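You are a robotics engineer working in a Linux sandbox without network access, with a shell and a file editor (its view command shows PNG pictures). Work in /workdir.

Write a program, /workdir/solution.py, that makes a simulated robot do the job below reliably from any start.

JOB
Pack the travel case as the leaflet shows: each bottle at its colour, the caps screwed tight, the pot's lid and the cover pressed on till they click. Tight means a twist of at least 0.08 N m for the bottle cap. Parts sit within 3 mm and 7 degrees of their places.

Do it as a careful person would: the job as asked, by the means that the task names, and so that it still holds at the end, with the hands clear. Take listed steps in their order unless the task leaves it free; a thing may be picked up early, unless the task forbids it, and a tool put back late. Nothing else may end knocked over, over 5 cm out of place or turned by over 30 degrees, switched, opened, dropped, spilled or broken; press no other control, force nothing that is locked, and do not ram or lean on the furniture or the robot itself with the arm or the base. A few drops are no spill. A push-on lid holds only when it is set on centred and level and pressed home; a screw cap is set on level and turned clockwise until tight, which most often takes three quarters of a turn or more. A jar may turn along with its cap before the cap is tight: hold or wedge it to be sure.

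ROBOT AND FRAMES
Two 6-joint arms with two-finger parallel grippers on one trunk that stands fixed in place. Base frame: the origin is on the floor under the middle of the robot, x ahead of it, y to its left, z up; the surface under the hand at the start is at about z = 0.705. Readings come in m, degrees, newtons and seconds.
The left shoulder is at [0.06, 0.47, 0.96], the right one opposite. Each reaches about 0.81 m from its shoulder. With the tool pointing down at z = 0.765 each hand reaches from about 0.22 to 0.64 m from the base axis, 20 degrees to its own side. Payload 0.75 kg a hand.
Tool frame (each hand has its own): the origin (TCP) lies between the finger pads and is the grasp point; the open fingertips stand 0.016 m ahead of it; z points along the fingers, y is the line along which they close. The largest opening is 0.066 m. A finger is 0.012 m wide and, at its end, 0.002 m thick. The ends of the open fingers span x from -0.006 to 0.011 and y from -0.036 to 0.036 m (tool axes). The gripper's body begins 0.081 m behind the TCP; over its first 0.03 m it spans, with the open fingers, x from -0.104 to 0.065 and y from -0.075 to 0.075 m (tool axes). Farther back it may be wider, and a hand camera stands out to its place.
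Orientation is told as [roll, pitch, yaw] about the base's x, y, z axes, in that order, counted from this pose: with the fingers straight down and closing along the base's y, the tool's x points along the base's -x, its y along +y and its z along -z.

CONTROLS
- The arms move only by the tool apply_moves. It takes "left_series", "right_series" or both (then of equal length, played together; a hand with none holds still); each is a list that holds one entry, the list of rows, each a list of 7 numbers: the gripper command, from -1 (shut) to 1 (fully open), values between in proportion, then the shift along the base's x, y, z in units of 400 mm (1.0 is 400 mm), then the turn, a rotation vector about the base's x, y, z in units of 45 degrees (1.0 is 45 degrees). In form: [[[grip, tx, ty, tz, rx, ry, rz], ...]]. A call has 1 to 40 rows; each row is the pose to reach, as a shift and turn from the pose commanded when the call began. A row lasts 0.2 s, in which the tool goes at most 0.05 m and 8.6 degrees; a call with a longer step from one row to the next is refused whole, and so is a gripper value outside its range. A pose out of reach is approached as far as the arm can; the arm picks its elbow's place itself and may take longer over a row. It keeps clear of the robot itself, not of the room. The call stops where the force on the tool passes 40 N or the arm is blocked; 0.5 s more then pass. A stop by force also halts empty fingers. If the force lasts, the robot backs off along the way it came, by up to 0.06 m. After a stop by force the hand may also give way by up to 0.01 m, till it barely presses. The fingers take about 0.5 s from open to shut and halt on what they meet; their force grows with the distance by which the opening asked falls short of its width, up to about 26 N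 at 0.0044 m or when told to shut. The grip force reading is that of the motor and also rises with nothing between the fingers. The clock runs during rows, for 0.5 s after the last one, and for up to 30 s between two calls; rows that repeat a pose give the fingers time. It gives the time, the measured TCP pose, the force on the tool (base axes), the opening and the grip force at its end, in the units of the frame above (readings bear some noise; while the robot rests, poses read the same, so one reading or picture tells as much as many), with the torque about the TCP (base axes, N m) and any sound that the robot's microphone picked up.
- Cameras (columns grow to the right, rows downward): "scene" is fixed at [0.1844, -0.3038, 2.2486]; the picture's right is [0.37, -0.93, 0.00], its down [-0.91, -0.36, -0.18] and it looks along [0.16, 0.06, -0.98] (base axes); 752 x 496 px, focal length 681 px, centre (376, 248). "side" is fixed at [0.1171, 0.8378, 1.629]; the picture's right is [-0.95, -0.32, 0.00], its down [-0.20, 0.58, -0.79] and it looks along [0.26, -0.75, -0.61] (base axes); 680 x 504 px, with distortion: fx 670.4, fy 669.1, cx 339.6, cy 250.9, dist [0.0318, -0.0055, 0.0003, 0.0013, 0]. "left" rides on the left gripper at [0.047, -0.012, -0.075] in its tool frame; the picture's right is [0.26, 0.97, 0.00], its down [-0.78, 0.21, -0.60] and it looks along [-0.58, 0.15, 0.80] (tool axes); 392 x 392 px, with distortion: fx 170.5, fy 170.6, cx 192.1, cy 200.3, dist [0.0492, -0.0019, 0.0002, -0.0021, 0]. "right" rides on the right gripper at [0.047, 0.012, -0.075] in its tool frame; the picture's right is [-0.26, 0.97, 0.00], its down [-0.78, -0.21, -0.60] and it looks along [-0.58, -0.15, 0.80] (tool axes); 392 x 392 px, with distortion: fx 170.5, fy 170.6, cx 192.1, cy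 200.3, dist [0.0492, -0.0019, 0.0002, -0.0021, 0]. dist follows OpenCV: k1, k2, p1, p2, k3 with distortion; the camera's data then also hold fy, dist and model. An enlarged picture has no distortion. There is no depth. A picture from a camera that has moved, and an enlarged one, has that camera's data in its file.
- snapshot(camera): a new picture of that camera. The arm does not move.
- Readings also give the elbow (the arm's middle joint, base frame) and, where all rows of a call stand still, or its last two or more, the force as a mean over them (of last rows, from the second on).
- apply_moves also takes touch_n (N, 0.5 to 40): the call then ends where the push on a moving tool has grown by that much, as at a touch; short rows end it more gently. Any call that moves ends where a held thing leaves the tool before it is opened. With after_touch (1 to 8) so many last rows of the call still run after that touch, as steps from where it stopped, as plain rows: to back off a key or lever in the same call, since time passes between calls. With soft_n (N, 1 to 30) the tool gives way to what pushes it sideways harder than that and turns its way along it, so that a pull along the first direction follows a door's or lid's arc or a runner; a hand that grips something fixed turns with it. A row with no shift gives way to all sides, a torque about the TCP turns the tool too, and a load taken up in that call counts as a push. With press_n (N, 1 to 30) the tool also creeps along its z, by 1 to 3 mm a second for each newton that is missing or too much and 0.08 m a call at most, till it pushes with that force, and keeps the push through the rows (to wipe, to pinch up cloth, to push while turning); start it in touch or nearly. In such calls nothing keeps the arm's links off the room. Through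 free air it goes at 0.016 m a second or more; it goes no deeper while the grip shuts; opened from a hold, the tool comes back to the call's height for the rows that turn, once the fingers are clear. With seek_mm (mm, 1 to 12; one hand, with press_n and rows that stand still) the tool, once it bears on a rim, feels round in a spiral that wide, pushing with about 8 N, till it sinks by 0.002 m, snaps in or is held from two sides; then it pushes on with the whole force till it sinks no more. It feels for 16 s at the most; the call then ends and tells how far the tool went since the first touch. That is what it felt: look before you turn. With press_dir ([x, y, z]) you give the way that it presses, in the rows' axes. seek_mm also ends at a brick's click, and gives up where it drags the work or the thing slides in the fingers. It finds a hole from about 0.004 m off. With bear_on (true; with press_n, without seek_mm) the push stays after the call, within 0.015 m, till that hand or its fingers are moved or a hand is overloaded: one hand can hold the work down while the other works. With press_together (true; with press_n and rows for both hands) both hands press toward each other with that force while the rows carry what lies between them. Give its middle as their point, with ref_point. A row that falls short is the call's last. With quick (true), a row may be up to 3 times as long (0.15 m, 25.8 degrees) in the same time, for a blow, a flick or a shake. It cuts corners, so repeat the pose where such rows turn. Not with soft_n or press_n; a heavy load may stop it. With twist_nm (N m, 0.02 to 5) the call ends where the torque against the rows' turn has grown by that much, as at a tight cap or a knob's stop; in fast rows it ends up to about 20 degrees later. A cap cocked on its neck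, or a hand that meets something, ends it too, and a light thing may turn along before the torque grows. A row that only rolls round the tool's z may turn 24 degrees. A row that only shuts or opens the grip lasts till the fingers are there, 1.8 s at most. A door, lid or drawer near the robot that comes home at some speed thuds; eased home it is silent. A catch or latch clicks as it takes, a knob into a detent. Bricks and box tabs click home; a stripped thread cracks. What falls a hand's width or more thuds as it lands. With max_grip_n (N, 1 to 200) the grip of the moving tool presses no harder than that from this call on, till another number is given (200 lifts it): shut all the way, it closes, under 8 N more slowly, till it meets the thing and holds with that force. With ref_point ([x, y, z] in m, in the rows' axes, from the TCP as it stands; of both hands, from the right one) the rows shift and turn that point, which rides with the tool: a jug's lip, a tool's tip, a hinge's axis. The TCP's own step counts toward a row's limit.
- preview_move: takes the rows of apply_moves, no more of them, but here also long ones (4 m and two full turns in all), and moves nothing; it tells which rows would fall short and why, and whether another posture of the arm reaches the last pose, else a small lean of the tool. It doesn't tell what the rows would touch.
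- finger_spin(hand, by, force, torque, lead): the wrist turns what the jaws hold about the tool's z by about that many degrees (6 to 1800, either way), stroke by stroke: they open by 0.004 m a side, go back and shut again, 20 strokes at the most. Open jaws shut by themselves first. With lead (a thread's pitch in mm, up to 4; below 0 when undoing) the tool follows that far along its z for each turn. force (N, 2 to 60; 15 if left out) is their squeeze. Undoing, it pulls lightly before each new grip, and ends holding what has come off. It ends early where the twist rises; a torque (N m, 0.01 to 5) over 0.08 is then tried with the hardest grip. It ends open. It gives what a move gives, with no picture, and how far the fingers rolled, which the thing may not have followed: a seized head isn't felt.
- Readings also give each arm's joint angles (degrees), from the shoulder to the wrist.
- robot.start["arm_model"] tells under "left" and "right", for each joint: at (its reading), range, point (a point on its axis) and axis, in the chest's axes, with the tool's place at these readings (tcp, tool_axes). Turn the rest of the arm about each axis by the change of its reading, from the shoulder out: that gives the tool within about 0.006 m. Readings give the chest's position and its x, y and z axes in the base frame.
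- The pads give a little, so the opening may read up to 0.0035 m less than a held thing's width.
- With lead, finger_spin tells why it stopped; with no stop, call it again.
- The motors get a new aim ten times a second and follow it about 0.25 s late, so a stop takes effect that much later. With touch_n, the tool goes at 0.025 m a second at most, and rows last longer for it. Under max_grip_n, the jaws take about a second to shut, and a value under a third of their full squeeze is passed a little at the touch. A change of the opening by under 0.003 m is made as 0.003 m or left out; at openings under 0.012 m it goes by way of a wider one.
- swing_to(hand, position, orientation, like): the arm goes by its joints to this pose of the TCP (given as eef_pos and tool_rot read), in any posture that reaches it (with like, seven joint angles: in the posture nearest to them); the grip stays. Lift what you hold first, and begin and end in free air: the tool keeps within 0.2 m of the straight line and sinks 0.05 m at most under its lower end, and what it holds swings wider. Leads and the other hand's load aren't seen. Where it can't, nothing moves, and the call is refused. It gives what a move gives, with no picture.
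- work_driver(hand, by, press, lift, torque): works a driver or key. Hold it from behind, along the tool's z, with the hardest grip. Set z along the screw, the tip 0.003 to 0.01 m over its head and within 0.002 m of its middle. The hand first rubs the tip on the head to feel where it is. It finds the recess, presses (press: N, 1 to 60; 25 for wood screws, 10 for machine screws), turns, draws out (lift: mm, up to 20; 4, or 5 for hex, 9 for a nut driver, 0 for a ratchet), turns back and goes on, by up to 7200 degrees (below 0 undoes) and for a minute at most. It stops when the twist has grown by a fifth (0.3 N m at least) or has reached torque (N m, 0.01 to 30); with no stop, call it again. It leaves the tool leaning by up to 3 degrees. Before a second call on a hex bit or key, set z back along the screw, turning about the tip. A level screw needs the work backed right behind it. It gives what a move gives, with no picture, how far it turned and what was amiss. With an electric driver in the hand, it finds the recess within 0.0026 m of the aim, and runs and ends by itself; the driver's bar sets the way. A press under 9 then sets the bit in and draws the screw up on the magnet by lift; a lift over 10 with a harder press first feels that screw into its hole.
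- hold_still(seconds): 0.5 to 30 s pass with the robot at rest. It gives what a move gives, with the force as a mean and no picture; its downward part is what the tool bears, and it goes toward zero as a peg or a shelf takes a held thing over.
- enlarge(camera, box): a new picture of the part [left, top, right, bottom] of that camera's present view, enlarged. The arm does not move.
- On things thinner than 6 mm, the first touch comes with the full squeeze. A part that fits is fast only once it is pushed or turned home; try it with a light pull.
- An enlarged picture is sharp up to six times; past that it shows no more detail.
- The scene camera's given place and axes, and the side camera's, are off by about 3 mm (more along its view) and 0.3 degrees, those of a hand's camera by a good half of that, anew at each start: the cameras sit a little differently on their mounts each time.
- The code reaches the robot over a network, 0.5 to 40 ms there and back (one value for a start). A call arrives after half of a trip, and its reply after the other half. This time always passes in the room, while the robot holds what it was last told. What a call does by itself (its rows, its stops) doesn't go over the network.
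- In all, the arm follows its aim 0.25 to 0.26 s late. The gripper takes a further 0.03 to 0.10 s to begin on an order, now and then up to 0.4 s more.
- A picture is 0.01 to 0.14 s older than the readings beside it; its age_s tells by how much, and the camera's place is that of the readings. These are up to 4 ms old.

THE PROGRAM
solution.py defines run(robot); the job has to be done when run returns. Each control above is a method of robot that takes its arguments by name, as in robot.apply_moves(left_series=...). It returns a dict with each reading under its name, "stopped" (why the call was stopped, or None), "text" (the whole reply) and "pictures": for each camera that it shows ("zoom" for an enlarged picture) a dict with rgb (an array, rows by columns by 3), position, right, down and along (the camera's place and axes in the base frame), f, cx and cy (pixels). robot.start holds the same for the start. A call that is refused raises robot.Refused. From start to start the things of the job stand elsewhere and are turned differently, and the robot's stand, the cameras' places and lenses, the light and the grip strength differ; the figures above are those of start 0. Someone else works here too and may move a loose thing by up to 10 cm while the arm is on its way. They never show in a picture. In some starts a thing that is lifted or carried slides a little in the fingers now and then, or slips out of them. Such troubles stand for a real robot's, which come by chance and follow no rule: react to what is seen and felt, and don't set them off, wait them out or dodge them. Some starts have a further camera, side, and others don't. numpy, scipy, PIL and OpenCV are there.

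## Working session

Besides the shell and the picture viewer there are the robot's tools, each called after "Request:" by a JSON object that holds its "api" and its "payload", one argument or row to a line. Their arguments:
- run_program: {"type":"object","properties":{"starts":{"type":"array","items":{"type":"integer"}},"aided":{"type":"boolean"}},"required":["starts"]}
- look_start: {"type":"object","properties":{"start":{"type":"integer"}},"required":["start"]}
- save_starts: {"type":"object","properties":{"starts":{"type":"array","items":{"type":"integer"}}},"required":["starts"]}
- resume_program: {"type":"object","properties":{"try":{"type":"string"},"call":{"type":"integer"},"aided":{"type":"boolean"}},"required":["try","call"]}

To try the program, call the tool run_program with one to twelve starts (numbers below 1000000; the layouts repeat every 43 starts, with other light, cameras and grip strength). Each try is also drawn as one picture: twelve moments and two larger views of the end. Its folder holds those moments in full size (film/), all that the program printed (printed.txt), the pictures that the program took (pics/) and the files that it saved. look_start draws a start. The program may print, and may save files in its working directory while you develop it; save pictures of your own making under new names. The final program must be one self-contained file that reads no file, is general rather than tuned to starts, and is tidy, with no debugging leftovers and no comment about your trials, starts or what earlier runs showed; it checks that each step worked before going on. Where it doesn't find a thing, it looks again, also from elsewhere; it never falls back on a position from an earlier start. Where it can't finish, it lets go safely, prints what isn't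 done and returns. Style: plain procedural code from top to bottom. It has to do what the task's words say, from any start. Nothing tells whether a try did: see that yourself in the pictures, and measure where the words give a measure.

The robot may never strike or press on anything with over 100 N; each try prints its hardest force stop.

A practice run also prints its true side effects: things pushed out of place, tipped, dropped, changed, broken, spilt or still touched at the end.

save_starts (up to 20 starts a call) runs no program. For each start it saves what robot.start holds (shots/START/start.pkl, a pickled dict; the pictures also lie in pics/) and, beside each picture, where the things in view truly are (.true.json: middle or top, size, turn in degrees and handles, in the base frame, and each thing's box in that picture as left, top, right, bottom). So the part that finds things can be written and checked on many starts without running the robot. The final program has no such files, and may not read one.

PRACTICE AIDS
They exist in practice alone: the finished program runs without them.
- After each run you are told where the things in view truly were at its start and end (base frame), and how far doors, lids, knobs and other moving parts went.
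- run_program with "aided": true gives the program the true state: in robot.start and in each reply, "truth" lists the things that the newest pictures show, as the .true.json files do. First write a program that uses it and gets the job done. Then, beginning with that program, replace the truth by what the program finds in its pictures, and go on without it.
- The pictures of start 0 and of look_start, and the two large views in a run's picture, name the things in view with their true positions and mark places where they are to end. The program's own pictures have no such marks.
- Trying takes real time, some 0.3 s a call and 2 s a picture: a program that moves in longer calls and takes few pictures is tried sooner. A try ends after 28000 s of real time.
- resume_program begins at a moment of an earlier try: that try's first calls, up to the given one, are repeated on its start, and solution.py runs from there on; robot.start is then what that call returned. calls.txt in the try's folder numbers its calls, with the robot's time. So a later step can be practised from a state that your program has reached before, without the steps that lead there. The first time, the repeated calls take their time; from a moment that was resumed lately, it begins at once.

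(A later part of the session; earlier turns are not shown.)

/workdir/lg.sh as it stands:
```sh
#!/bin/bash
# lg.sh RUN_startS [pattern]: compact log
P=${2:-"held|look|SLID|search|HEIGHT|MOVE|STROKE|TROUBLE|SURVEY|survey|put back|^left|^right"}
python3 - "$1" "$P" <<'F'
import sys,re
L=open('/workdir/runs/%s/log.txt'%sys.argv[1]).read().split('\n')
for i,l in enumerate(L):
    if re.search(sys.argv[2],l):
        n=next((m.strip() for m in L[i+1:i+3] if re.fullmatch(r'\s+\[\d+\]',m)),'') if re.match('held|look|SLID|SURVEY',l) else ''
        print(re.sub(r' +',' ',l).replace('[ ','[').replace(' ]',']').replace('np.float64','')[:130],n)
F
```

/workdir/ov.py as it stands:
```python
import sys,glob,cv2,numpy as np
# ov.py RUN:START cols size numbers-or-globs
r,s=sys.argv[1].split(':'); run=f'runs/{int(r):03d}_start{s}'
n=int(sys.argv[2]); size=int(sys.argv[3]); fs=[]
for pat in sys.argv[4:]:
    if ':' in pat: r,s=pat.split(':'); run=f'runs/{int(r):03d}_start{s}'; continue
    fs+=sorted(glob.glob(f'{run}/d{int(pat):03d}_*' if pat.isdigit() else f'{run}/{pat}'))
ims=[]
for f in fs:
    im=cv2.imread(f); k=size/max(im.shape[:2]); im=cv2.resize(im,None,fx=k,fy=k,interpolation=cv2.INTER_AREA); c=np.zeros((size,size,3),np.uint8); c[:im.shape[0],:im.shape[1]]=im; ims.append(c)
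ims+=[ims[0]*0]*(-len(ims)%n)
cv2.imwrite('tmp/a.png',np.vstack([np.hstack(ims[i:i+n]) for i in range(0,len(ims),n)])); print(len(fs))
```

```bash
cd /workdir && cat src/a_arm.py && cat src/g_find.py
```

```text
"""Packs the travel case: bottles, caps, pot, lid, soap and cover, in the leaflet's order."""
from types import SimpleNamespace as Record

import cv2
import numpy as np
from scipy.spatial import ConvexHull
from scipy.spatial.transform import Rotation

# ---------------------------------------------------------------- arm model

UP = np.array([0.0, 0.0, 1.0])
DOWN = np.diag([-1.0, 1.0, -1.0])
FLANGE = np.array([[0, 0, 1.0], [0, 1, 0], [-1, 0, 0]])
UPPER, UPPER_BEND = np.hypot(0.05955, 0.3), np.arctan2(0.05955, 0.3)
FORE, HAND = 0.3, 0.1997
LOW = np.radians([-170, -100, 24, -173, 10, -173])
HIGH = np.radians([170, 69.5, 170, 173, 122, 173])
SLACK = np.radians([0.11, 1.1, 0.33, 0.03, 0.1, 0.14])    # how far friction lets a joint trail
STIFFNESS = np.array([43.0, 265, 227, 11, 37, 11])          # N m per radian
FULL_OPEN = 0.066
PINCH = np.array([0.0, 0.0, 0.011])    # where the fingers hold a thing, in the tool's frame

world = Record(robot=None, reading=None, heard="", arms={}, things={})


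class Trouble(Exception):
    """A step did not work out."""


def turn(vector):
    return Rotation.from_rotvec(vector).as_matrix()


def about(axis, angle):
    c, s = np.cos(angle), np.sin(angle)
    i, j = (axis + 1) % 3, (axis + 2) % 3
    R = np.eye(3)
    R[i, i], R[i, j], R[j, i], R[j, j] = c, -s, s, c
    return R


def turn_between(R0, R1):
    return Rotation.from_matrix(R1 @ R0.T).as_rotvec()


def norm(vector):
    return np.linalg.norm(vector, axis=-1)


def chain(arm, q):
    """Tool position, tool axes, Jacobian and joint places of the ideal arm."""
    A = about(2, q[0])
    B = A @ about(1, q[1] + q[2] - np.pi / 2)
    C = B @ about(0, q[3])
    D = C @ about(1, q[4])
    R = D @ about(0, q[5]) @ FLANGE
    elbow = arm.shoulder + A @ about(1, q[1] + UPPER_BEND)[:, 2] * UPPER
    wrist = elbow + FORE * B[:, 0]
    p = wrist + HAND * R[:, 2]
    axes = np.array([UP, A[:, 1], A[:, 1], B[:, 0], C[:, 1], D[:, 0]])
    places = np.array([arm.shoulder, arm.shoulder, elbow, wrist, wrist, wrist])
    return p, R, np.hstack([np.cross(axes, p - places), axes]).T, places


def tool(arm, q=None):
    """The true pose of the tool at these joint readings (default: the present ones)."""
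    p, R = chain(arm, (arm.q if q is None else q) + arm.error[:6])[:2]
    return p + arm.error[6:], R


def solve(arm, p, R):
    """The joint readings that give these true tool poses; nan where one is out of reach."""
    x, y, z = np.moveaxis(p - arm.error[6:] - HAND * R[..., 2] - arm.shoulder, -1, 0)
    bend = np.arccos(np.clip((x * x + y * y + z * z - UPPER ** 2 - FORE ** 2) / (2 * UPPER * FORE), -1, 1))
    lean = np.arctan2(np.hypot(x, y), z) - np.arctan2(FORE * np.sin(bend), UPPER + FORE * np.cos(bend))
    waist = np.arctan2(y, x)
    c, s = np.cos(waist)[..., None], np.sin(waist)[..., None]
    outward, sideways = c * R[..., 0, :] + s * R[..., 1, :], c * R[..., 1, :] - s * R[..., 0, :]
    c, s = np.cos(lean + bend)[..., None], np.sin(lean + bend)[..., None]
    along, below = s * outward + c * R[..., 2, :], c * outward - s * R[..., 2, :]
    q = np.stack([waist, lean - UPPER_BEND, bend + UPPER_BEND, np.arctan2(sideways[..., 2], below[..., 2]),
                  np.arccos(np.clip(along[..., 2], -1, 1)), np.arctan2(along[..., 1], -along[..., 0])], -1)
    q -= arm.error[:6]
    return np.where(((q > LOW) & (q < HIGH)).all(-1, keepdims=True), q, np.nan)


def joints(arm, p, R):
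    q = solve(arm, p, R)
    return None if np.isnan(q[0]) else q


def line(arm, start, end, gap=0.01):
    """Joint readings along the straight way between two tool poses, or None."""
    spin = turn_between(start[1], end[1])
    count = int(max(norm(end[0] - start[0]) / gap, norm(spin) / 0.1)) + 1
    way = [joints(arm, start[0] + (end[0] - start[0]) * s, turn(spin * s) @ start[1])
           for s in np.arange(count + 1) / count]
    if any(q is None for q in way) or abs(np.diff(way, axis=0)).max() > 0.6:
        return None
    return way[1:]


# ---------------------------------------------------------------- moving

def take_reading(reading):
    """Keeps a reply; the coarse joint angles are sharpened with the finer tool position."""
    world.reading = reading
    world.heard += str(reading.get("heard") or "")
    for arm in world.arms.values():
        q = np.radians(np.delete(reading[arm.name + "_joint angles"], 2)) * arm.signs
        p, _, J, _ = chain(arm, q)
        J = J[:3]
        arm.q = q + J.T @ np.linalg.solve(J @ J.T + 0.004 * np.eye(3), reading[arm.name + "_eef_pos"] - p)
        arm.width = reading[arm.name + "_width"]
    return reading


def command_for(arm, q):
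    """The joint command under which the arm rests at q: it makes up for sag, friction and push."""
    sag = np.radians([0, -0.8, 0.2, 0, -0.4, 0] + np.sin(q[1] + UPPER_BEND) * np.array([0, -0.85, -0.95, 0, 0.6, 0]))
    return q + sag + SLACK * arm.slack + arm.trim + arm.push


def play(arm, commands, pace=0.04, rest=0, **options):
    """Sends joint commands as rows. False if the robot stopped them or the arm fell short of them."""
    steps = [arm.command]
    for q in commands:
        (p0, R0), (p1, R1) = chain(arm, steps[-1])[:2], chain(arm, q)[:2]
        spin = max(norm(turn_between(R0, R1)), abs(q - steps[-1]).max())
        steps += list(np.linspace(steps[-1], q, int(1.15 * max(norm(p1 - p0) / pace, spin / 0.15)) + 2)[1:])
    steps += steps[-1:] * rest
    grip = 2 * arm.opening / FULL_OPEN - 1
    for first in range(0, len(steps) - 1, 40):
        batch = steps[first:first + 41]
        (p0, R0), *poses = [chain(arm, q)[:2] for q in batch]
        rows = [[grip, *((p - p0) / 0.4), *(np.degrees(turn_between(R0, R)) / 45)] for p, R in poses]
        take_reading(world.robot.apply_moves(**{arm.name + "_series": [np.array(rows).tolist()]}, **options))
        arm.command = batch[-1]
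        if world.reading["stopped"] or abs(arm.command - arm.push - arm.q).max() > 0.17:
            log('HALT', len(rows), np.degrees(arm.command), np.degrees(arm.q), [l[:300] for l in world.reading['text'].split('\n') if not l.startswith(('left', 'right', 'chest', 'time')) or 'short' in l]) if 'torque grew' not in str(world.reading['stopped']) else 0  #D
            lose_track(arm)
            return False
    return True


def lose_track(arm):
    """After the robot has changed the command by itself, takes it to be where the arm rests."""
    arm.slack, arm.trim, arm.push = np.zeros((3, 6))
    arm.goal, arm.command, arm.tracked = arm.q, command_for(arm, arm.q), False


def regain_track(arm):
    """In free air, sets the command to a known pose close by."""
    if not arm.tracked:
        p, R = chain(arm, arm.command)[:2]
        take_reading(world.robot.swing_to(
            hand=arm.name, position=p.tolist(), like=list(world.reading[arm.name + "_joint angles"]),
            orientation=Rotation.from_matrix(R @ DOWN).as_euler("xyz", degrees=True).tolist()))
        arm.trim, arm.tracked = np.zeros(6), True


def follow(arm, way, **options):
    """Leads the joints through a list of readings, taking up each joint's slack as it turns round."""
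    commands = []
    for q in way:
        before = arm.slack
        arm.slack = np.where(abs(q - arm.goal) > 5e-4, np.sign(q - arm.goal), before)
        if not commands and arm.slack[1] != before[1]:
            commands.append(command_for(arm, arm.goal))
        arm.goal = q
        commands.append(command_for(arm, q))
    return play(arm, commands, **options)


def miss(arm):
    """By how much the tool misses its goal: shift and turn."""
    (p, R), (p1, R1) = tool(arm), tool(arm, arm.goal)
    return np.r_[p1 - p, turn_between(R, R1)]


def settle(arm, across=0.0006, height=0.0015, tilt=0.012, tries=10):
    """Corrects the arm, by the wrist where that will do, till its fingertips or what they hold are at the goal."""
    point = arm.hold[0] if arm.held else PINCH
    weight = 1 / np.array([across, across, height, tilt, tilt, tilt])
    for _ in range(tries):
        error, (_, R, J, _) = miss(arm), chain(arm, arm.q)
        error[:3] += np.cross(error[3:], R @ point)
        J[:3] += np.cross(J[3:].T, R @ point).T
        if norm(error[:2]) < across and abs(error[2]) < height and norm(error[3:]) < tilt:
            return
        J, error = J * weight[:, None], error * weight
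        step = np.linalg.solve(J.T @ J + np.diag([150.0, 300, 100, 50, 50, 50]) ** 2, J.T @ error)
        wanted = abs(step) > np.radians([0.05, 0.08, 0.12, 0.1, 0.1, 0.2])
        arm.slack = np.where(wanted, np.sign(step), arm.slack)
        arm.trim = arm.trim + 0.85 * step
        play(arm, [command_for(arm, arm.goal)])


def set_opening(arm, opening, **options):
    arm.opening = float(np.clip(opening, 0, FULL_OPEN))
    play(arm, [arm.command], rest=3, **options)


def set_push(arm, force, seconds=1.0):
    """Loads the soft joints so that a tool in touch pushes with this force and keeps its tilt."""
    arm.push = chain(arm, arm.q)[2][:3].T @ force / STIFFNESS
    return play(arm, list(np.linspace(arm.command, command_for(arm, arm.goal), int(seconds / 0.2) + 1)[1:]))

# ---------------------------------------------------------------- finding things

LEVEL, ON_SIDE, ON_FACE, OVERTURNED = np.eye(3), about(0, np.pi / 2), about(1, np.pi / 2), about(1, np.pi)
ROUND = ("bottle", "cap", "pot", "lid")
ASKEW = about(1, 0.4)
RESTS = {"bottle": [LEVEL, ON_FACE], "cap": [LEVEL, ASKEW, ON_FACE], "pot": [LEVEL, ON_FACE, OVERTURNED],
         "lid": [LEVEL, ON_FACE], "soap": [LEVEL, ON_SIDE, ON_FACE], "cover": [LEVEL, ON_SIDE]}
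TABLE = np.array([0.47, 0, TABLE_Z]), np.array([0.3, 0.55])    # middle and half size of the searched area


def grid(half, gap):
    x, y = (np.arange(-(size // gap), size // gap + 0.5) * gap for size in np.broadcast_to(half, 2))
    return np.stack(np.meshgrid(x, y, 0), -1).reshape(-1, 3)


def over_board(points, margin=0.0):
    board = world.things.get("board")
    return board is None or (abs((points - board.p) @ board.R)[..., :2] < np.array([0.26, 0.16]) - margin).all(-1)


def mark(thing):
    """The point by which a thing is searched: its middle, or the cover's handle."""
    return placed(thing, np.array([0, 0, 0.089])) if thing.kind == "cover" else middle(thing)


def grounded(thing):
    """The thing raised or lowered so that it lies on the board or the table."""
    if thing.kind == "board":
        return moved(thing, np.r_[thing.p[:2], BOARD_Z], thing.R)
    points = placed(thing, np.vstack([part.corners for part in thing.pieces]))
    floor = BOARD_Z if over_board(middle(thing), -0.04 if thing.kind == "cover" else 0) else TABLE_Z
    return moved(thing, thing.p + (floor - points[:, 2].min()) * UP, thing.R)


def stood(thing, R, place):
    thing = moved(thing, np.zeros(3), R)
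    return grounded(moved(thing, place - mark(thing), R))


def sides(view, corners, shifts, gap):
    """The colours a gap within and a gap without the outline of these corners, at each shift."""
    points, normals = contour(view, corners)
    points, normals = points[::len(points) // 32 + 1], normals[::len(points) // 32 + 1]
    pixels, gap = project(view, points), gap * view.f / norm(corners.mean(0) - view.p)
    depth = np.minimum(gap, 0.8 * ((pixels - pixels.mean(0)) * normals).sum(1))[:, None]
    pixels = project(view, points + shifts[:, None])
    return sample(view.image, pixels - depth * normals), sample(view.image, pixels + gap * normals)


def handle_shown(view, cover, shifts=np.zeros((1, 3))):
    """How surely the handle is bluer than what is all round it, as it is even when seen through the cover."""
    inner, outer = sides(view, placed(cover, cover.pieces[1].corners), shifts, 0.006)
    return ramp(ramp(np.log((inner + 8) / (outer + 8)) @ [-1, 0, 1], 0.005, 0.035).mean(1), 0.3, 0.85)


def scan(view, thing, shifts, gap):
    """How well the thing's outline suits the view at each shift, give or take the gap."""
    total, count = np.zeros(len(shifts)), 0
    for corners, colour in [hull for part in [thing, *contents(thing)] for hull in outlines(part)]:
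        inner, outer = sides(view, corners, shifts, gap)
        contrast = norm(inner - outer) / (norm(inner + outer) / 2 + 20)
        weight = np.ptp(corners, axis=0).max() ** 0.5
        total += weight * (contrast / (contrast + 0.1) * edge_likeness(inner, outer, colour)).mean(1)
        count += weight
    return 0.75 * total / count + 0.25 * handle_shown(view, thing, shifts) if thing.kind == "cover" else total / count


def promise(view, thing, scale):
    """A chart of the view that is over 0.25 where the thing's mark may lie. Scale: pixels to the metre."""
    def blurred(chart, metres):
        return cv2.GaussianBlur(chart, (0, 0), metres * scale)

    logs = np.log(view.image + 8)
    if thing.colour in HUES:
        chart = blurred(likeness(view.image, thing.colour), 0.012 if thing.kind == "case" else 0.003)
        label = int(0.026 * scale) | 1 if thing.kind == "bottle" else 1
        return cv2.dilate(chart, np.ones((label, label)))
    if thing.kind == "cover":
        return 12 * (blurred(logs[..., 2] - logs[..., 0], 0.003) - blurred(logs[..., 2] - logs[..., 0], 0.012))
    if thing.kind == "board":
        return np.ones_like(logs[..., 0])
    detail = abs(blurred(logs[..., 1], 0.001) - blurred(logs[..., 1], 0.003))
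    return 25 * blurred(np.minimum(detail, 0.04), 0.008) * likeness(blurred(view.image, 0.003), "white")


def is_possible(view, cover, others):
    """Whether the cover could be seen to lie so: it reaches into no other thing, nor under the robot's deck."""
    near = [t for t in others if t.kind in SKINS and norm(t.p - middle(cover)) < 0.23]
    return in_sight(view, middle(cover)[None], [world.things["deck"]])[0] and all(
        distance(cover, placed(other, SKINS[other.kind])).min() > -0.007 for other in near)


def guesses(view, thing, others, area):
    """Resting poses of the thing that suit the view, with their scores, and the spacing of those tried."""
    size = np.ptp(corners_of(moved(thing, thing.p, LEVEL)), axis=0).max()
    gap = max(0.0035, size / 42)
    chart = promise(view, thing, view.f / norm(area[0] - view.p))
    blockers = [t for t in [*others, *view.fingers] if t.kind in ("deck", "leaflet", "finger")]
    found = []
    for cell in area[0] + grid(area[1] + 13 * gap, 27 * gap):
        for rest in RESTS.get(thing.kind, [LEVEL]):
            shifts = grid(13.5 * gap, gap)
            marks = mark(stood(thing, rest, cell)) + shifts
            keep = in_sight(view, marks, blockers) & (sample(chart, project(view, marks)) > 0.25)
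            keep &= (abs(marks - area[0])[:, :2] < area[1]).all(1)
            for other in others if thing.kind != "board" else ():
                keep[keep] = distance(other, marks[keep]) > 0.002
            shifts = shifts[keep]
            upright = thing.kind in ROUND and abs(rest[2, 2]) > 0.99
            halves = (0,) if upright or thing.kind in ("board", "soap") else (0, np.pi)
            for half in halves if len(shifts) else ():
                yaws = [0] if upright else half + np.linspace(0, np.pi, int(size / gap), endpoint=False)
                scores = np.array([scan(view, stood(thing, about(2, yaw) @ rest, cell), shifts, gap) for yaw in yaws])
                for i, j in zip(*np.unravel_index((-scores).argsort(None)[:60], scores.shape)):
                    guess = stood(thing, about(2, yaws[i]) @ rest, cell + shifts[j])
                    if thing.kind != "cover" or is_possible(view, guess, others):
                        found.append((scores[i, j], guess))
                        break
    return sorted(found, key=lambda pair: -pair[0]), gap


def askew(thing):
    return abs(thing.R[2]).max() < 0.998 and not (thing.kind in ROUND and abs(thing.R[2, 2]) < 0.06)


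def levelled(thing):
    """The thing tipped back onto the side that is nearest to lying flat."""
    axis = thing.R[:, abs(thing.R[2]).argmax()]
    spin = np.cross(axis * np.sign(axis[2]), UP)
    return grounded(shifted(thing, np.r_[0, 0, 0, spin / np.sinc(np.arcsin(norm(spin)) / np.pi)], middle(thing)))


def right_way_round(view, thing):
    """A cap or a lid, turned end for end if need be: its open end shows a bright rim round a dark hollow."""
    facing = (view.p - middle(thing)) @ thing.R[:, 2] / norm(view.p - middle(thing))
    radius, _, height = thing.pieces[0].corners.max(0)
    rim, within = (sample(view.image, project(view, placed(thing, ring(radius - inset, height * (facing > 0))))).sum(1)
                   for inset in (0.0018, 0.0045))
    hollow = np.median((rim + 12) / (within + 12))
    log('   hollow', thing.kind, '%.2f %.2f' % (facing, hollow)) if hollow > 1.1 or facing < -0.3 else 0  #D
    if facing > 0.3 and hollow > 1.13 or facing < -0.5 and hollow < 1.06:
        return shifted(thing, np.r_[0, 0, 0, np.pi * thing.R[:, 1]], middle(thing))
    return thing


def fit_resting(view, thing, doubt, others):
    """Fits a thing that lies flat; lets it lean or lie higher only if that fits clearly better."""
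    size = np.ptp(corners_of(thing), axis=0).max()
    yaw = 0.01 if thing.kind in ROUND and abs(thing.R[2, 2]) > 0.7 else np.degrees(2 * doubt / size)
    height = {"board": 0.015, "soap": 0.002}.get(thing.kind, 0.0008)
    spread, start = spread_of([doubt, doubt, height], [0.01, 0.01, yaw]), levelled(thing) if askew(thing) else thing
    flat, share = refit(view, start, spread, doubt, others)
    # Long parallel edges can lead a fit astray: it is begun anew from places close by.
    extent, reach, least = {"case": ([0.016, 0.011], doubt, 0), "cover": ([0.016, 0.006], 0.003, 0.8)}.get(
        thing.kind, (0, 0.002, 0.8))
    for shift in sorted(grid(extent, 0.005), key=norm):
        if share < 0.8:
            nearby = moved(start, start.p + about(2, np.arctan2(*start.R[1::-1, 0])) @ shift, start.R)
            other, better = refit(view, nearby, spread, reach, others)
            if better > max(share + 0.03, least):
                flat, share = other, better
    if askew(thing) or share < 0.8 and not thing.packed and thing.kind not in ("board", "case"):
        loose = spread_of(0.003, np.degrees(0.005 / size))
        free, better = refit(view, thing if askew(thing) else flat, loose, 0.004, others)
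        if better > share + (0.12 if askew(thing) else 0.15):
            flat, share = free, better - 0.1
    if thing.kind in ("cap", "lid") and share > 0.65 and not thing.packed:
        flat = right_way_round(view, flat)
    return flat, share


def refutations(thing):
    """How often a thing of this kind has turned out not to be at this place."""
    return sum(wrong.kind == thing.kind and norm(middle(wrong) - middle(thing)) < 0.015 for wrong in world.refuted)


def examine(view, guess, doubt, others):
    """Fits a guess to a close view. Gives it with the share that speaks for it; a cover must show its handle."""
    found, share = fit_resting(view, guess, doubt, others)
    if found.kind == "cover":
        twin = shifted(found, np.r_[0, 0, 0, np.pi * UP], placed(found, np.array([0, 0, 0.041])))
        found = max(found, twin, key=lambda cover: handle_shown(view, cover))
        share *= 0.6 + 0.4 * handle_shown(view, found)[0]
    elif found.R[2, 2] < 0.7:
        share -= 0.08
    return Record(**{**vars(found), "share": share})


def search(camera, view, thing, others, area, hints=()):
    """Searches a view for a thing and checks the best guesses and the hints in enlarged pictures. Gives it or None."""
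    found, gap = guesses(view, thing, others, area)
    found = [pair for pair in found[:40] if refutations(pair[1]) < 3][:8] + [(1, hint) for hint in hints]
    least = 0.6 if thing.kind == "cover" and world.idle < 4 else 0.5
    best, best_score, best_merit = None, 0, 0
    for score, guess in found:
        close = score > max(0.12, 0.7 * best_score) and close_up(camera, corners_of(guess, 3 * gap))
        if close:
            guess = examine(close, guess, 1.5 * gap, others)
            merit = guess.share - 0.12 * refutations(guess)
            log('   guess', thing.kind, '%.2f %.2f' % (score, guess.share), middle(guess) * 1e3, guess.R[2, 2].round(2))  #D
            if guess.share > least and merit > best_merit:
                best, best_score, best_merit = guess, score, merit
    return best


def find_leaflet(view):
    """Finds the leaflet on its stand beside the board, by its print. The start picture shows what an arm hides."""
    place = world.things["board"].p * [1, 1, 0] + [0, -0.5, TABLE_Z]
    scale = view.f / norm(place - view.p)
    view.image = np.maximum(view.image, world.cameras["scene"].image)
    light = np.log(view.image.sum(2) + 24)
    paper = cv2.morphologyEx(light, cv2.MORPH_CLOSE, np.ones((int(0.02 * scale) | 1,) * 2))
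    ink = ramp(paper - light, 0.1, 0.4) * ramp(paper - np.percentile(paper, 90), -0.6, -0.3)
    ink = np.minimum(cv2.GaussianBlur(ink.astype(np.float32), (0, 0), 0.006 * scale), 0.15)
    spots = grid(1.25, 0.1)
    sign = 1.0 * (abs(spots).max(1) < 0.95) - (abs(spots).max(1) > 1.05)
    spots = SHEET.mean(0) + spots[:, :2] @ (SHEET[[2, 1]] - SHEET[0]) / 2
    places, turns = place + grid(0.15, 0.008), [about(2, yaw) for yaw in np.radians(np.arange(-135, -75, 3))]
    scores = np.array([sample(ink, project(view, spots @ R.T + places[:, None])) @ sign for R in turns])
    i, j = np.unravel_index(scores.argmax(), scores.shape)
    leaflet = new_thing("leaflet", "white", places[j], turns[i])
    if scores.max() > 10:
        world.things["leaflet"] = refit(view, leaflet, spread_of([0.01, 0.01, 0.0003], [0.01, 0.01, 3]), 0.012, [])[0]


def overview(area):
    return close_up("scene", area[0] + plate(*np.outer(area[1] + 0.05, [-1, 1]).ravel(), 0.03))


def round_board():
    return world.things["board"].p + [0, 0.06, 0], np.array([0.21, 0.37])


def map_table():
    """Finds the board and the leaflet. The board's known size tells the scene camera's true height."""
    view, fixed = overview(TABLE), others_than()
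    case = search("scene", view, new_thing(*KIT["case"], TABLE[0], LEVEL), fixed, TABLE)
    for area in ([(case.p, 0.12)] if case else []) + [TABLE]:
        board = search("scene", view, new_thing("board", "dark", TABLE[0], LEVEL), fixed, area)
        if board:
            world.scene_shift = (BOARD_Z - board.p[2]) * UP
            world.things["board"] = grounded(board)
            return find_leaflet(snapshot("scene"))
    raise Trouble("the board was not found")


def missing():
    return [name for name in KIT if name not in world.things and name not in world.fastened]


def lodgings(name):
    """How a thing that has been in a hand may have dropped into its place, or be wedged there."""
    if name not in world.handled or name == "case" or "case" not in world.things:
        return []
    place = seat(name)
    ways = [(THREAD * (place.kind == "cap"), 0)]
    if name not in HOSTS and name != "cover":
        ways += [(0.65 * (MOUTH[place.kind] - SEAT[place.kind]), lean) for lean in (-0.2, 0.2)]
    return [shifted(place, np.r_[height * UP, lean * place.R[:, 1]], place.p) for height, lean in ways]


def search_scene(names):
    """Searches the scene camera's view for these things: round the board, then on the whole table."""
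    for area in (round_board(), TABLE):
        view = overview(area) if names else None
        for name in list(names):
            thing = new_thing(*KIT[name], area[0], LEVEL)
            thing = search("scene", view, thing, others_than(thing, world.things.get(name)), area, lodgings(name))
            if thing:
                enter(name, thing)
                names = [other for other in names if other != name]


def search_by_hand():
    """Takes the hands' cameras over the table till the missing things are found."""
    for x, y in ((-0.12, -0.15), (0.08, -0.15), (-0.12, 0.08), (0.08, 0.1), (-0.12, 0.3), (0.08, 0.33), (0, -0.33)):
        place = world.things["board"].p + [x, y, 0]
        arm, area = world.arms["left" if place[1] > 0 else "right"], (place, 0.14)
        park(world.arms["right" if place[1] > 0 else "left"])
        if missing() and look_down(arm, place, 0, 0, 1.0):
            view = close_up(arm.name, place + plate(-0.17, 0.17, -0.17, 0.17, 0.02))
            for name in missing():
                thing = new_thing(*KIT[name], place, LEVEL)
                thing = search(arm.name, view, thing, others_than(thing), area)
                if thing and thing.share > 0.65:
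                    enter(name, thing)
    park(arm)


def survey():
    """Brings the map up to date: things may have been moved, or have slipped."""
    for arm in world.arms.values():
        park(arm)
    view, lost = overview(round_board()), missing()
    for name, thing in list(world.things.items()):
        if name in KIT and not thing.packed:
            found, share = fit_resting(view, thing, 0.006, others_than(thing))
            changed = norm(middle(found) - middle(thing)) > 0.003 or found.R[:, 2] @ thing.R[:, 2] < 0
            if share < 0.55:
                lost.append(name)
            elif changed and not askew(found):
                enter(name, found)
            log('   survey', name, '%.2f' % share, (middle(found) - middle(thing)) * 1e3) if share < .6 or norm(middle(found) - middle(thing)) > 0.003 else 0  #D
    log('SURVEY', lost); dump('survey', view, [t for n, t in world.things.items() if n in KIT])  #D
    search_scene(lost)
    search_by_hand()
```

```bash
cd /workdir && cat src/b_shapes.py && cat src/x_dev.py src/x_res.py && ./lg.sh 039_start103 | tail -60 | cut -c1-220
```

```text
# ---------------------------------------------------------------- shapes
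# A thing is a pose (origin: middle of its foot) and a few convex pieces.

TABLE_Z, BOARD_Z, CASE_TOP = 0.705, 0.711, 0.030


def ring(radius, z, count=32):
    angle = np.arange(count) * 2 * np.pi / count
    return np.c_[radius * np.cos(angle), radius * np.sin(angle), np.full(count, z)]


def plate(x0, x1, y0, y1, z):
    return np.array([[x0, y0, z], [x1, y0, z], [x1, y1, z], [x0, y1, z]])


def piece(*sections):
    corners = np.unique(np.vstack(sections), axis=0)
    hull = ConvexHull(corners)
    return Record(corners=corners, faces=corners[hull.simplices], planes=np.unique(hull.equations.round(7), axis=0))


def skin(pieces, gap):
    """Points about `gap` apart on the surface of the pieces."""
    points = []
    for face in np.vstack([part.faces for part in pieces]):
        n = int(norm(face - np.roll(face, 1, 0)).max() / gap * 1.5) + 1
        points += [np.array([i, j, n - i - j]) @ face / n for i in range(n + 1) for j in range(n + 1 - i)]
    corners = np.vstack([part.corners for part in pieces])
    points = np.vstack([corners, points])
    keep = np.unique((points / gap).round(), axis=0, return_index=True)[1]
    return points[np.union1d(keep, np.arange(len(corners)))]


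def block(half_x, half_y, z0, z1, bevel=0.0):
    return piece(*(plate(x - half_x, half_x - x, y - half_y, half_y - y, height)
                   for x, y, z in bevel * (1 - np.eye(3)) for height in (z0 + z, z1 - z)))


def drum(*profile):
    return piece(*(ring(radius, z) for radius, z in profile))


SHEET = np.array([[x, y, z] for x in (-0.21, 0.21) for y, z in ((-0.0965, 0), (0.0565, 0.265))])
SHAPES = {
    "board": [block(0.26, 0.16, -0.006, 0)],
    "case": [block(0.104, 0.028, 0, 0.018, 0.0006), block(0.1005, 0.0242, 0.014, CASE_TOP, 0.0006)],
    "bottle": [drum((0.015, 0), (0.016, 0.001), (0.016, 0.0607), (0.0122, 0.066)),
               drum((0.0084, 0.066), (0.0084, 0.0755), (0.0076, 0.078))],
    "cap": [drum((0.0126, 0), (0.0126, 0.017), (0.0116, 0.018))],
    "pot": [drum((0.017, 0), (0.019, 0.002), (0.019, 0.028)), drum((0.016, 0.028), (0.016, 0.034), (0.0146, 0.036))],
    "lid": [drum((0.019, 0), (0.019, 0.0123), (0.0183, 0.013))],
    "soap": [block(0.011, 0.018, 0, 0.056, 0.0013)],
    "cover": [piece(plate(-0.104, 0.104, -0.028, 0.028, 0), block(0.104, 0.028, 0, 0.0823, 0.002).corners),
              block(0.025, 0.007, 0.082, 0.096, 0.002)],
    "leaflet": [piece(SHEET, plate(-0.21, 0.21, -0.0965, 0.0965, 0))],
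    "deck": [block(0.17, 0.62, -0.07, 0)],
}
PLACES = {"pink": -0.079, "yellow": -0.041, "green": -0.003, "orange": 0.039, "purple": 0.080}

# The finger on the +y side with its inner face at y = 0: blade and mount.
FINGER = [piece(plate(-0.0018, 0.008, 0, 0.0019, 0.016), plate(-0.023, 0.0206, 0.0057, 0.0277, -0.045)),
          piece(plate(-0.023, 0.021, 0.005, 0.028, -0.043), plate(-0.026, 0.03, 0.002, 0.04, -0.056),
                plate(-0.026, 0.03, 0.002, 0.04, -0.081))]
# The gripper's rail, the bracket on either side of it and the wrist.
PALM = [piece(*(plate(-0.03, 0.035, -0.075, 0.075, z) for z in (-0.081, -0.108))),
        piece(*(plate(0.03, 0.066, -0.035, 0.035, z) for z in (-0.072, -0.112))),
        piece(plate(-0.062, -0.06, -0.024, 0.024, -0.112), plate(-0.106, -0.102, -0.024, 0.024, -0.094),
              plate(-0.12, -0.03, -0.027, 0.027, -0.14)),
        block(0.032, 0.036, -0.23, -0.108)]
FINGER_SKIN, PALM_SKIN = np.vstack([skin(FINGER[:1], 0.006), skin(FINGER[1:], 0.015)]), skin(PALM, 0.018)
SKINS = {kind: skin(SHAPES[kind], 0.012) for kind in SHAPES if kind not in ("board", "leaflet", "deck")}


def new_thing(kind, colour, p, R):
    return Record(kind=kind, colour=colour, p=np.array(p, float), R=R, pieces=SHAPES[kind], packed=False)


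def moved(thing, p, R):
    return Record(**{**vars(thing), "p": p, "R": R})


def fingers(p, R, width):
    """The two fingers of a tool at this pose, as things."""
    return [Record(kind="finger", colour="dark", p=p + side * R[:, 1] * width / 2, R=R * [1, side, 1], pieces=FINGER)
            for side in (1, -1)]


def placed(thing, points):
    return points @ thing.R.T + thing.p


def corners_of(thing, margin=0.0):
    corners = np.vstack([part.corners for part in thing.pieces])
    low, high = corners.min(0) - margin, corners.max(0) + margin
    return placed(thing, np.vstack([plate(low[0], high[0], low[1], high[1], z) for z in (low[2], high[2])]))


def middle(thing):
    return corners_of(thing).mean(0)


def distance(thing, points):
    """How far the points lie outside the thing (below zero: inside)."""
    local = (points - thing.p) @ thing.R
    return np.min([(local @ part.planes[:, :3].T + part.planes[:, 3]).max(-1) for part in thing.pieces], axis=0)


def hides(thing, eye, points, margin):
    """Which points the thing, grown by the margin, hides from the eye."""
    start, rays = (eye - thing.p) @ thing.R, (points - eye) @ thing.R
    hidden = np.zeros(len(points), bool)
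    for part in thing.pieces:
        rate = rays @ part.planes[:, :3].T
        crossing = (margin - part.planes[:, 3] - part.planes[:, :3] @ start) / (rate + 1e-12)
        enter = np.where(rate < 0, crossing, 0).max(1)
        hidden |= (enter < np.where(rate >= 0, crossing, 9).min(1)) & (enter < 1)
    return hidden



# ---------------------------------------------------------------- the map

KIT = {"case": ("case", "blue"), "cover": ("cover", "clear"), "pink bottle": ("bottle", "pink"),
       "yellow bottle": ("bottle", "yellow"), "green bottle": ("bottle", "green"), "soap": ("soap", "purple"),
       "lid": ("lid", "orange"), "pot": ("pot", "white"),
       "pink cap": ("cap", "white"), "yellow cap": ("cap", "white"), "green cap": ("cap", "white")}
STEPS = [["pink bottle", "yellow bottle", "green bottle"], ["pink cap", "yellow cap", "green cap"],
         ["pot"], ["lid"], ["soap"], ["cover"]]
HOSTS = {"pink cap": "pink bottle", "yellow cap": "yellow bottle", "green cap": "green bottle", "lid": "pot"}
THREAD = 0.006    # how far a cap goes down as it is screwed on
# Over the board: the foot of a packed thing, where it first meets its place, and where it waits above it.
SEAT = {"bottle": 0.006, "cap": 0.072, "pot": 0.018, "lid": 0.046, "soap": 0.010, "cover": 0.018}
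MOUTH = {"bottle": CASE_TOP, "cap": 0.084, "pot": CASE_TOP, "lid": 0.054, "soap": CASE_TOP, "cover": CASE_TOP}
HOVER = {"bottle": 0.055, "cap": 0.129, "pot": 0.055, "lid": 0.105, "soap": 0.055, "cover": 0.102}


def seat(name, case=None):
    """The thing of this name as it sits in the packed case."""
    case, (kind, colour) = case or world.things["case"], KIT[name]
    x = {"pot": PLACES["orange"], "cover": 0}.get(kind, PLACES.get(name.split()[0], PLACES.get(colour)))
    return new_thing(kind, colour, placed(case, np.array([x, 0, SEAT[kind]])), case.R)


def packed(name):
    return Record(**{**vars(seat(name)), "packed": True})


def contents(thing):
    """What is packed in the thing, if it is the case."""
    return [seat(name, thing) for name, other in world.things.items() if other.packed and thing.kind == "case"]


def others_than(*things):
    """The map without these things and their contents."""
    case = any(thing and thing.kind == "case" for thing in things)
    return [t for t in world.things.values() if all(t is not thing for thing in things) and not (case and t.packed)]


def enter(name, thing):
    """Puts a thing on the map; what is packed goes along with the case."""
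    world.things[name] = thing
    for other, content in list(world.things.items()) if name == "case" else ():
        if content.packed:
            world.things[other] = packed(other)

import pickle
np.set_printoptions(precision=1,suppress=True,linewidth=190)
LOG=open('log.txt','w')
def log(*a): print(*a,file=LOG,flush=True)
def dump(name,view,things,others=()):
    dump.n=getattr(dump,'n',0)+1; name=name.replace(' ','_')
    pickle.dump((Record(**{**vars(view),'image':view.image.astype(np.uint8)}),things,others),open('v%03d_%s.pkl'%(dump.n,name),'wb'))
    import json; json.dump(getattr(dump,'truth',None),open('t%03d.json'%dump.n,'w'),default=lambda o:np.array(o).tolist())
    k=2 if view.image.shape[1]<400 else 1
    im=cv2.resize((255*(view.image/255)**0.6).astype(np.uint8),None,fx=k,fy=k,interpolation=cv2.INTER_CUBIC)
    for t in things:
        for corners,col in outlines(t,view.f/norm(t.p-view.p)>3200):
            P,N=contour(view,corners); ok=in_sight(view,P,[b for b in [*things,*others,*view.fingers] if b is not t and b.kind not in('board','case')])
            if t.kind in ('bottle','pot'): ok&=~hides(t,view.p,2*P-view.p,-0.0003)
            if ok.any():
                for u,o in zip(project(view,P[ok]),find_edges(view,P[ok],N[ok],col,3)): cv2.circle(im,tuple(((u+.5)*k-.5).round().astype(int)),k,(0,255,0) if abs(o)<1.2 else (255,0,0),-1)
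    cv2.putText(im,'%d %s'%(dump.n,name),(5,30),0,1.1,(255,255,0),2); cv2.imwrite('d%03d_%s.jpg'%(dump.n,name),im[...,::-1]); LOG.write('   [%d]\n'%dump.n)
def state(arm,tag):
    r=world.reading; p,R=tool(arm); h=arm.name
    print(arm.side,*arm.command,*arm.q,*r[h+'_wrist_force'],*r[h+'_moment'],file=open('k.txt','a'))
    extra={k:str(v)[:90] for k,v in r.items() if k in('heard','stopped') and v}
    log(' %-9s'%tag,'t%.0f'%r['time_s'],'z%.1f'%((p[2]-BOARD_Z)*1000),miss(arm)[:3]*1000,np.degrees(miss(arm)[3:]),'Fz%.0f'%r[h+'_wrist_force'][2],'Mz%.2f'%r[h+'_moment'][2],'w%.1f'%(arm.width*1000),extra or '')
class Counted:
    cap=2700
    def __init__(s,robot,n=0): s.r,s.n,s.start,s.Refused=robot,n,robot.start,robot.Refused
    def __getattr__(s,k):
        f=getattr(s.r,k)
        def g(**kw):
            s.n+=1; r=f(**kw)
            if r.get('time_s',0)>s.cap: raise RuntimeError('dev time cap')
            if r.get('truth') and k in('enlarge','snapshot'): dump.truth=r['truth']
            return r
        return g
def save_state(tag=''):
    pickle.dump({k:v for k,v in vars(world).items() if k!='robot'},open('state_%d.pkl'%world.robot.n,'wb')); log('STATE',tag,world.robot.n)
def restore(robot,path):
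    n=int(path.split('_')[-1][:-4]); vars(world).update(pickle.load(open('/workdir/runs/'+path,'rb'))); world.robot=Counted(robot,n); take_reading(robot.start)
    for t in world.things.values(): t.pieces=SHAPES[t.kind]
    vars(world).setdefault('threaded',set())
main=run
def run(robot):
    import traceback
    try: run2(robot)
    except Exception: log(traceback.format_exc()[-900:]); print('CRASH',traceback.format_exc()[-300:])
def run2(robot): main(Counted(robot))
def go_on():
    try:
        work()
        for arm in world.arms.values(): park(arm)
    except Trouble as t: print('Stopped',t)
    print(to_do(sum(STEPS,[])))

def run2(robot):
    restore(robot,'037_start97/state_548.pkl')
    arm=world.arms['right']; name='green cap'; g=grips('cap')[0]
    move=Record(arm=arm,width=0.025,take=(g.p[0],g.R[0]))
    try:
        screw(name,move,seat(name))
        raise Trouble('injected')
    except Trouble as t:
        log('TROUBLE',t); free_hands(name)
        survey(); name,move=choose_move([name]); log('MOVE',name,move.arm.name,move.last); take(name,move); pack(name,move)
    print('done',to_do(sum(STEPS,[])))
held cap [0.4 -0.1 -0.3] [1.4 0.1 0.] 1.00 [95]
held cap [-0.1 -0. -0.7] [0.2 0.1 0.] 1.00 [96]
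STROKE 3 16 h0.0 True 
held cap [0.6 -0.1 -0.2] [0.9 0. -0.] 1.00 [97]
held cap [-0.3 -0. -2.9] [0.6 1.1 -0.] 1.00 [98]
STROKE 4 20 h-0.3 True 
look green cap [0.9 0.4 0.2] [0. -0. 0.] 0.97 [99]
look case [1. -0.2 0.] [0. -0. 0.4] 0.74 [100]
look green cap [0.6 -1.1 -0.3] [0. 0. -0.] 1.00 [101]
SURVEY [] [102]
MOVE pot right True 0.038 t1050 
look pot [-1.4 2.1 0.8] [-0. 0. -0.] 1.00 [103]
held pot [1.8 -0. 0.8] [0.5 -0.5 0.] 0.96 [104]
held pot [-0. 0. -0.1] [-0.1 -0.3 0.] 0.96 [105]
look case [-0.2 -0.5 0.] [0. -0. 0.1] 0.71 [106]
held pot [0.1 0. -0.1] [-0. -0.2 0.] 0.93 [107]
HEIGHT pot [0. 0. 0.] 0.0 -0.4 [0.4 0.6] 
look case [0.3 0.2 -0.2] [0. -0. -0.1] 0.73 [108]
look pot [0.5 -0.5 -0.8] [-0. -0. 0.] 1.00 [109]
SURVEY [] [110]
MOVE lid right True 0.038 t1118 
look lid [-2.8 1.9 0.4] [-0. 0. 0.] 0.71 [111]
searched lid ((0.7027027027027027), array([-2. , 0.8, 0.5])) 
held lid [0.2 0. -2.2] [-0.9 -0.7 -0.] 0.68 [112]
held lid [0. -0. -0.1] [0.1 0.1 -0.] 0.79 [113]
look case [-0. -0.1 0.6] [0. -0. -0.1] 0.82 [114]
look pot [0.7 0.4 0.1] [0. 0. -0.] 1.00 [115]
held lid [0. -0. -0.3] [-0.3 -0.2 -0.] 0.55 [116]
HEIGHT lid [0. 0. 0.] 0.0 0.1 [-0.3 0.2] 
look case [1.4 0. 0.4] [-0. -0. 0.1] 0.53 [117]
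look lid [-7.8 -0.5 0.] [0. -0. -0.] 0.06 [118]
look case [0.7 -0.2 -0.] [-0. -0. -0.1] 0.37 [119]
look lid [0. 0. 0.] [0. 0. 0.] 0.00 [120]
TROUBLE the lid has not stayed in its place 
SURVEY ['pot'] [121]
TROUBLE no way was found to the next thing 
SURVEY ['pot'] [122]
TROUBLE no way was found to the next thing 
SURVEY ['pot'] [123]
TROUBLE no way was found to the next thing 
SURVEY ['pot'] [124]
TROUBLE no way was found to the next thing 
SURVEY ['pot'] [125]
TROUBLE no way was found to the next thing 
SURVEY ['pot'] [126]
TROUBLE no way was found to the next thing 
SURVEY ['pot'] [127]
TROUBLE no way was found to the next thing 
SURVEY ['pot'] [128]
TROUBLE no way was found to the next thing 
SURVEY ['pot'] [129]
TROUBLE no way was found to the next thing 
SURVEY ['pot'] [130]
TROUBLE no way was found to the next thing 
SURVEY ['pot'] [131]
TROUBLE no way was found to the next thing 
SURVEY ['pot'] [132]
TROUBLE no way was found to the next thing 
SURVEY ['pot'] [133]
TROUBLE no way was found to the next thing 
```

```bash
cd /workdir && grep -n -A32 'STATE inserted lid' runs/039_start103/log.txt | cut -c1-200; sed -n 840,862p runs/039_start103/calls.txt | cut -c1-200; python3 ov.py 039:103 3 500 116 117 118 119 120 121
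```

```text
573:STATE inserted lid 846
574- push4     t1163 z63.4 [-0.2 -0.7 -5.4] [-0.3  0.3 -0.1] Fz10 Mz0.04 w36.4 
575- push8     t1164 z62.8 [-0.1 -0.7 -4.8] [-0.1  0.3 -0.2] Fz16 Mz0.04 w36.4 {'heard': 'snap'}
576- open      t1167 z70.5 [-1.3 -4.6 -7.7] [-0.6  0.5 -0.1] Fz-3 Mz0.00 w45.4 
577-look case [1.4 0.  0.4] [-0.  -0.   0.1] 0.53
578-   [117]
579-look lid [-7.8 -0.5  0. ] [ 0. -0. -0.] 0.06
580-   [118]
581-look case [ 0.7 -0.2 -0. ] [-0.  -0.  -0.1] 0.37
582-   [119]
583-look lid [0. 0. 0.] [0. 0. 0.] 0.00
584-   [120]
585-TROUBLE the lid has not stayed in its place
586-SURVEY ['pot']
587-   [121]
588-   guess pot 0.59 0.10 [556.  -65.4 730. ] -0.0
589-   guess pot 0.54 0.17 [ 293.2 -103.2  723.7] 0.24
590-   guess pot 0.52 0.20 [293.2 -74.7 723.3] 0.24
591-   guess pot 0.52 0.18 [ 293.7 -109.1  724.7] -0.24
592-   guess pot 0.52 0.18 [294.  -52.5 724.6] -0.24
593-   guess pot 0.51 -0.04 [324.8  -8.2 729. ] -1.0
594-   guess pot 0.50 0.08 [555.7 -59.4 730. ] 0.0
595-   guess pot 0.50 0.26 [557.3 -61.8 729. ] 1.0
596-   guess pot 1.00 0.20 [460.7 -48.2 749.3] 1.0
597-   guess pot 1.00 0.11 [459.2 -50.6 757.2] 0.96
598-   guess pot 1.00 0.05 [466.2 -51.2 756.9] 0.98
599-   guess pot 0.63 0.20 [180.5   7.  724. ] 0.0
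600-   guess pot 0.59 0.21 [558.1 -59.6 730. ] -0.0
601-   guess pot 0.58 0.21 [181.4 533.1 724. ] 0.0
602-   guess pot 0.57 0.29 [ 175.8 -477.7  724. ] -0.0
603-   guess pot 0.56 0.29 [ 175.3 -512.4  724. ] -0.0
604-   guess pot 0.56 0.28 [178.4 366.7 724.1] -0.0
605-   guess pot 0.55 0.31 [178.6 473.3 724. ] 0.0
840 1157.9 s apply_moves
841 1158.6 s apply_moves
842 1159.3 s apply_moves
843 1160.0 s apply_moves
844 1160.8 s apply_moves
845 1161.8 s apply_moves
846 1161.8 s enlarge
847 1162.8 s apply_moves
848 1163.7 s apply_moves
849 1165.0 s apply_moves
850 1166.6 s apply_moves
851 1167.3 s apply_moves
852 1168.0 s apply_moves
853 1168.7 s apply_moves
854 1169.4 s apply_moves
855 1170.7 s apply_moves
856 1170.7 s enlarge
857 1173.8 s enlarge
858 1175.1 s apply_moves
859 1175.1 s enlarge
860 1178.5 s enlarge
861 1187.2 s apply_moves
862 1188.1 s apply_moves
6
```

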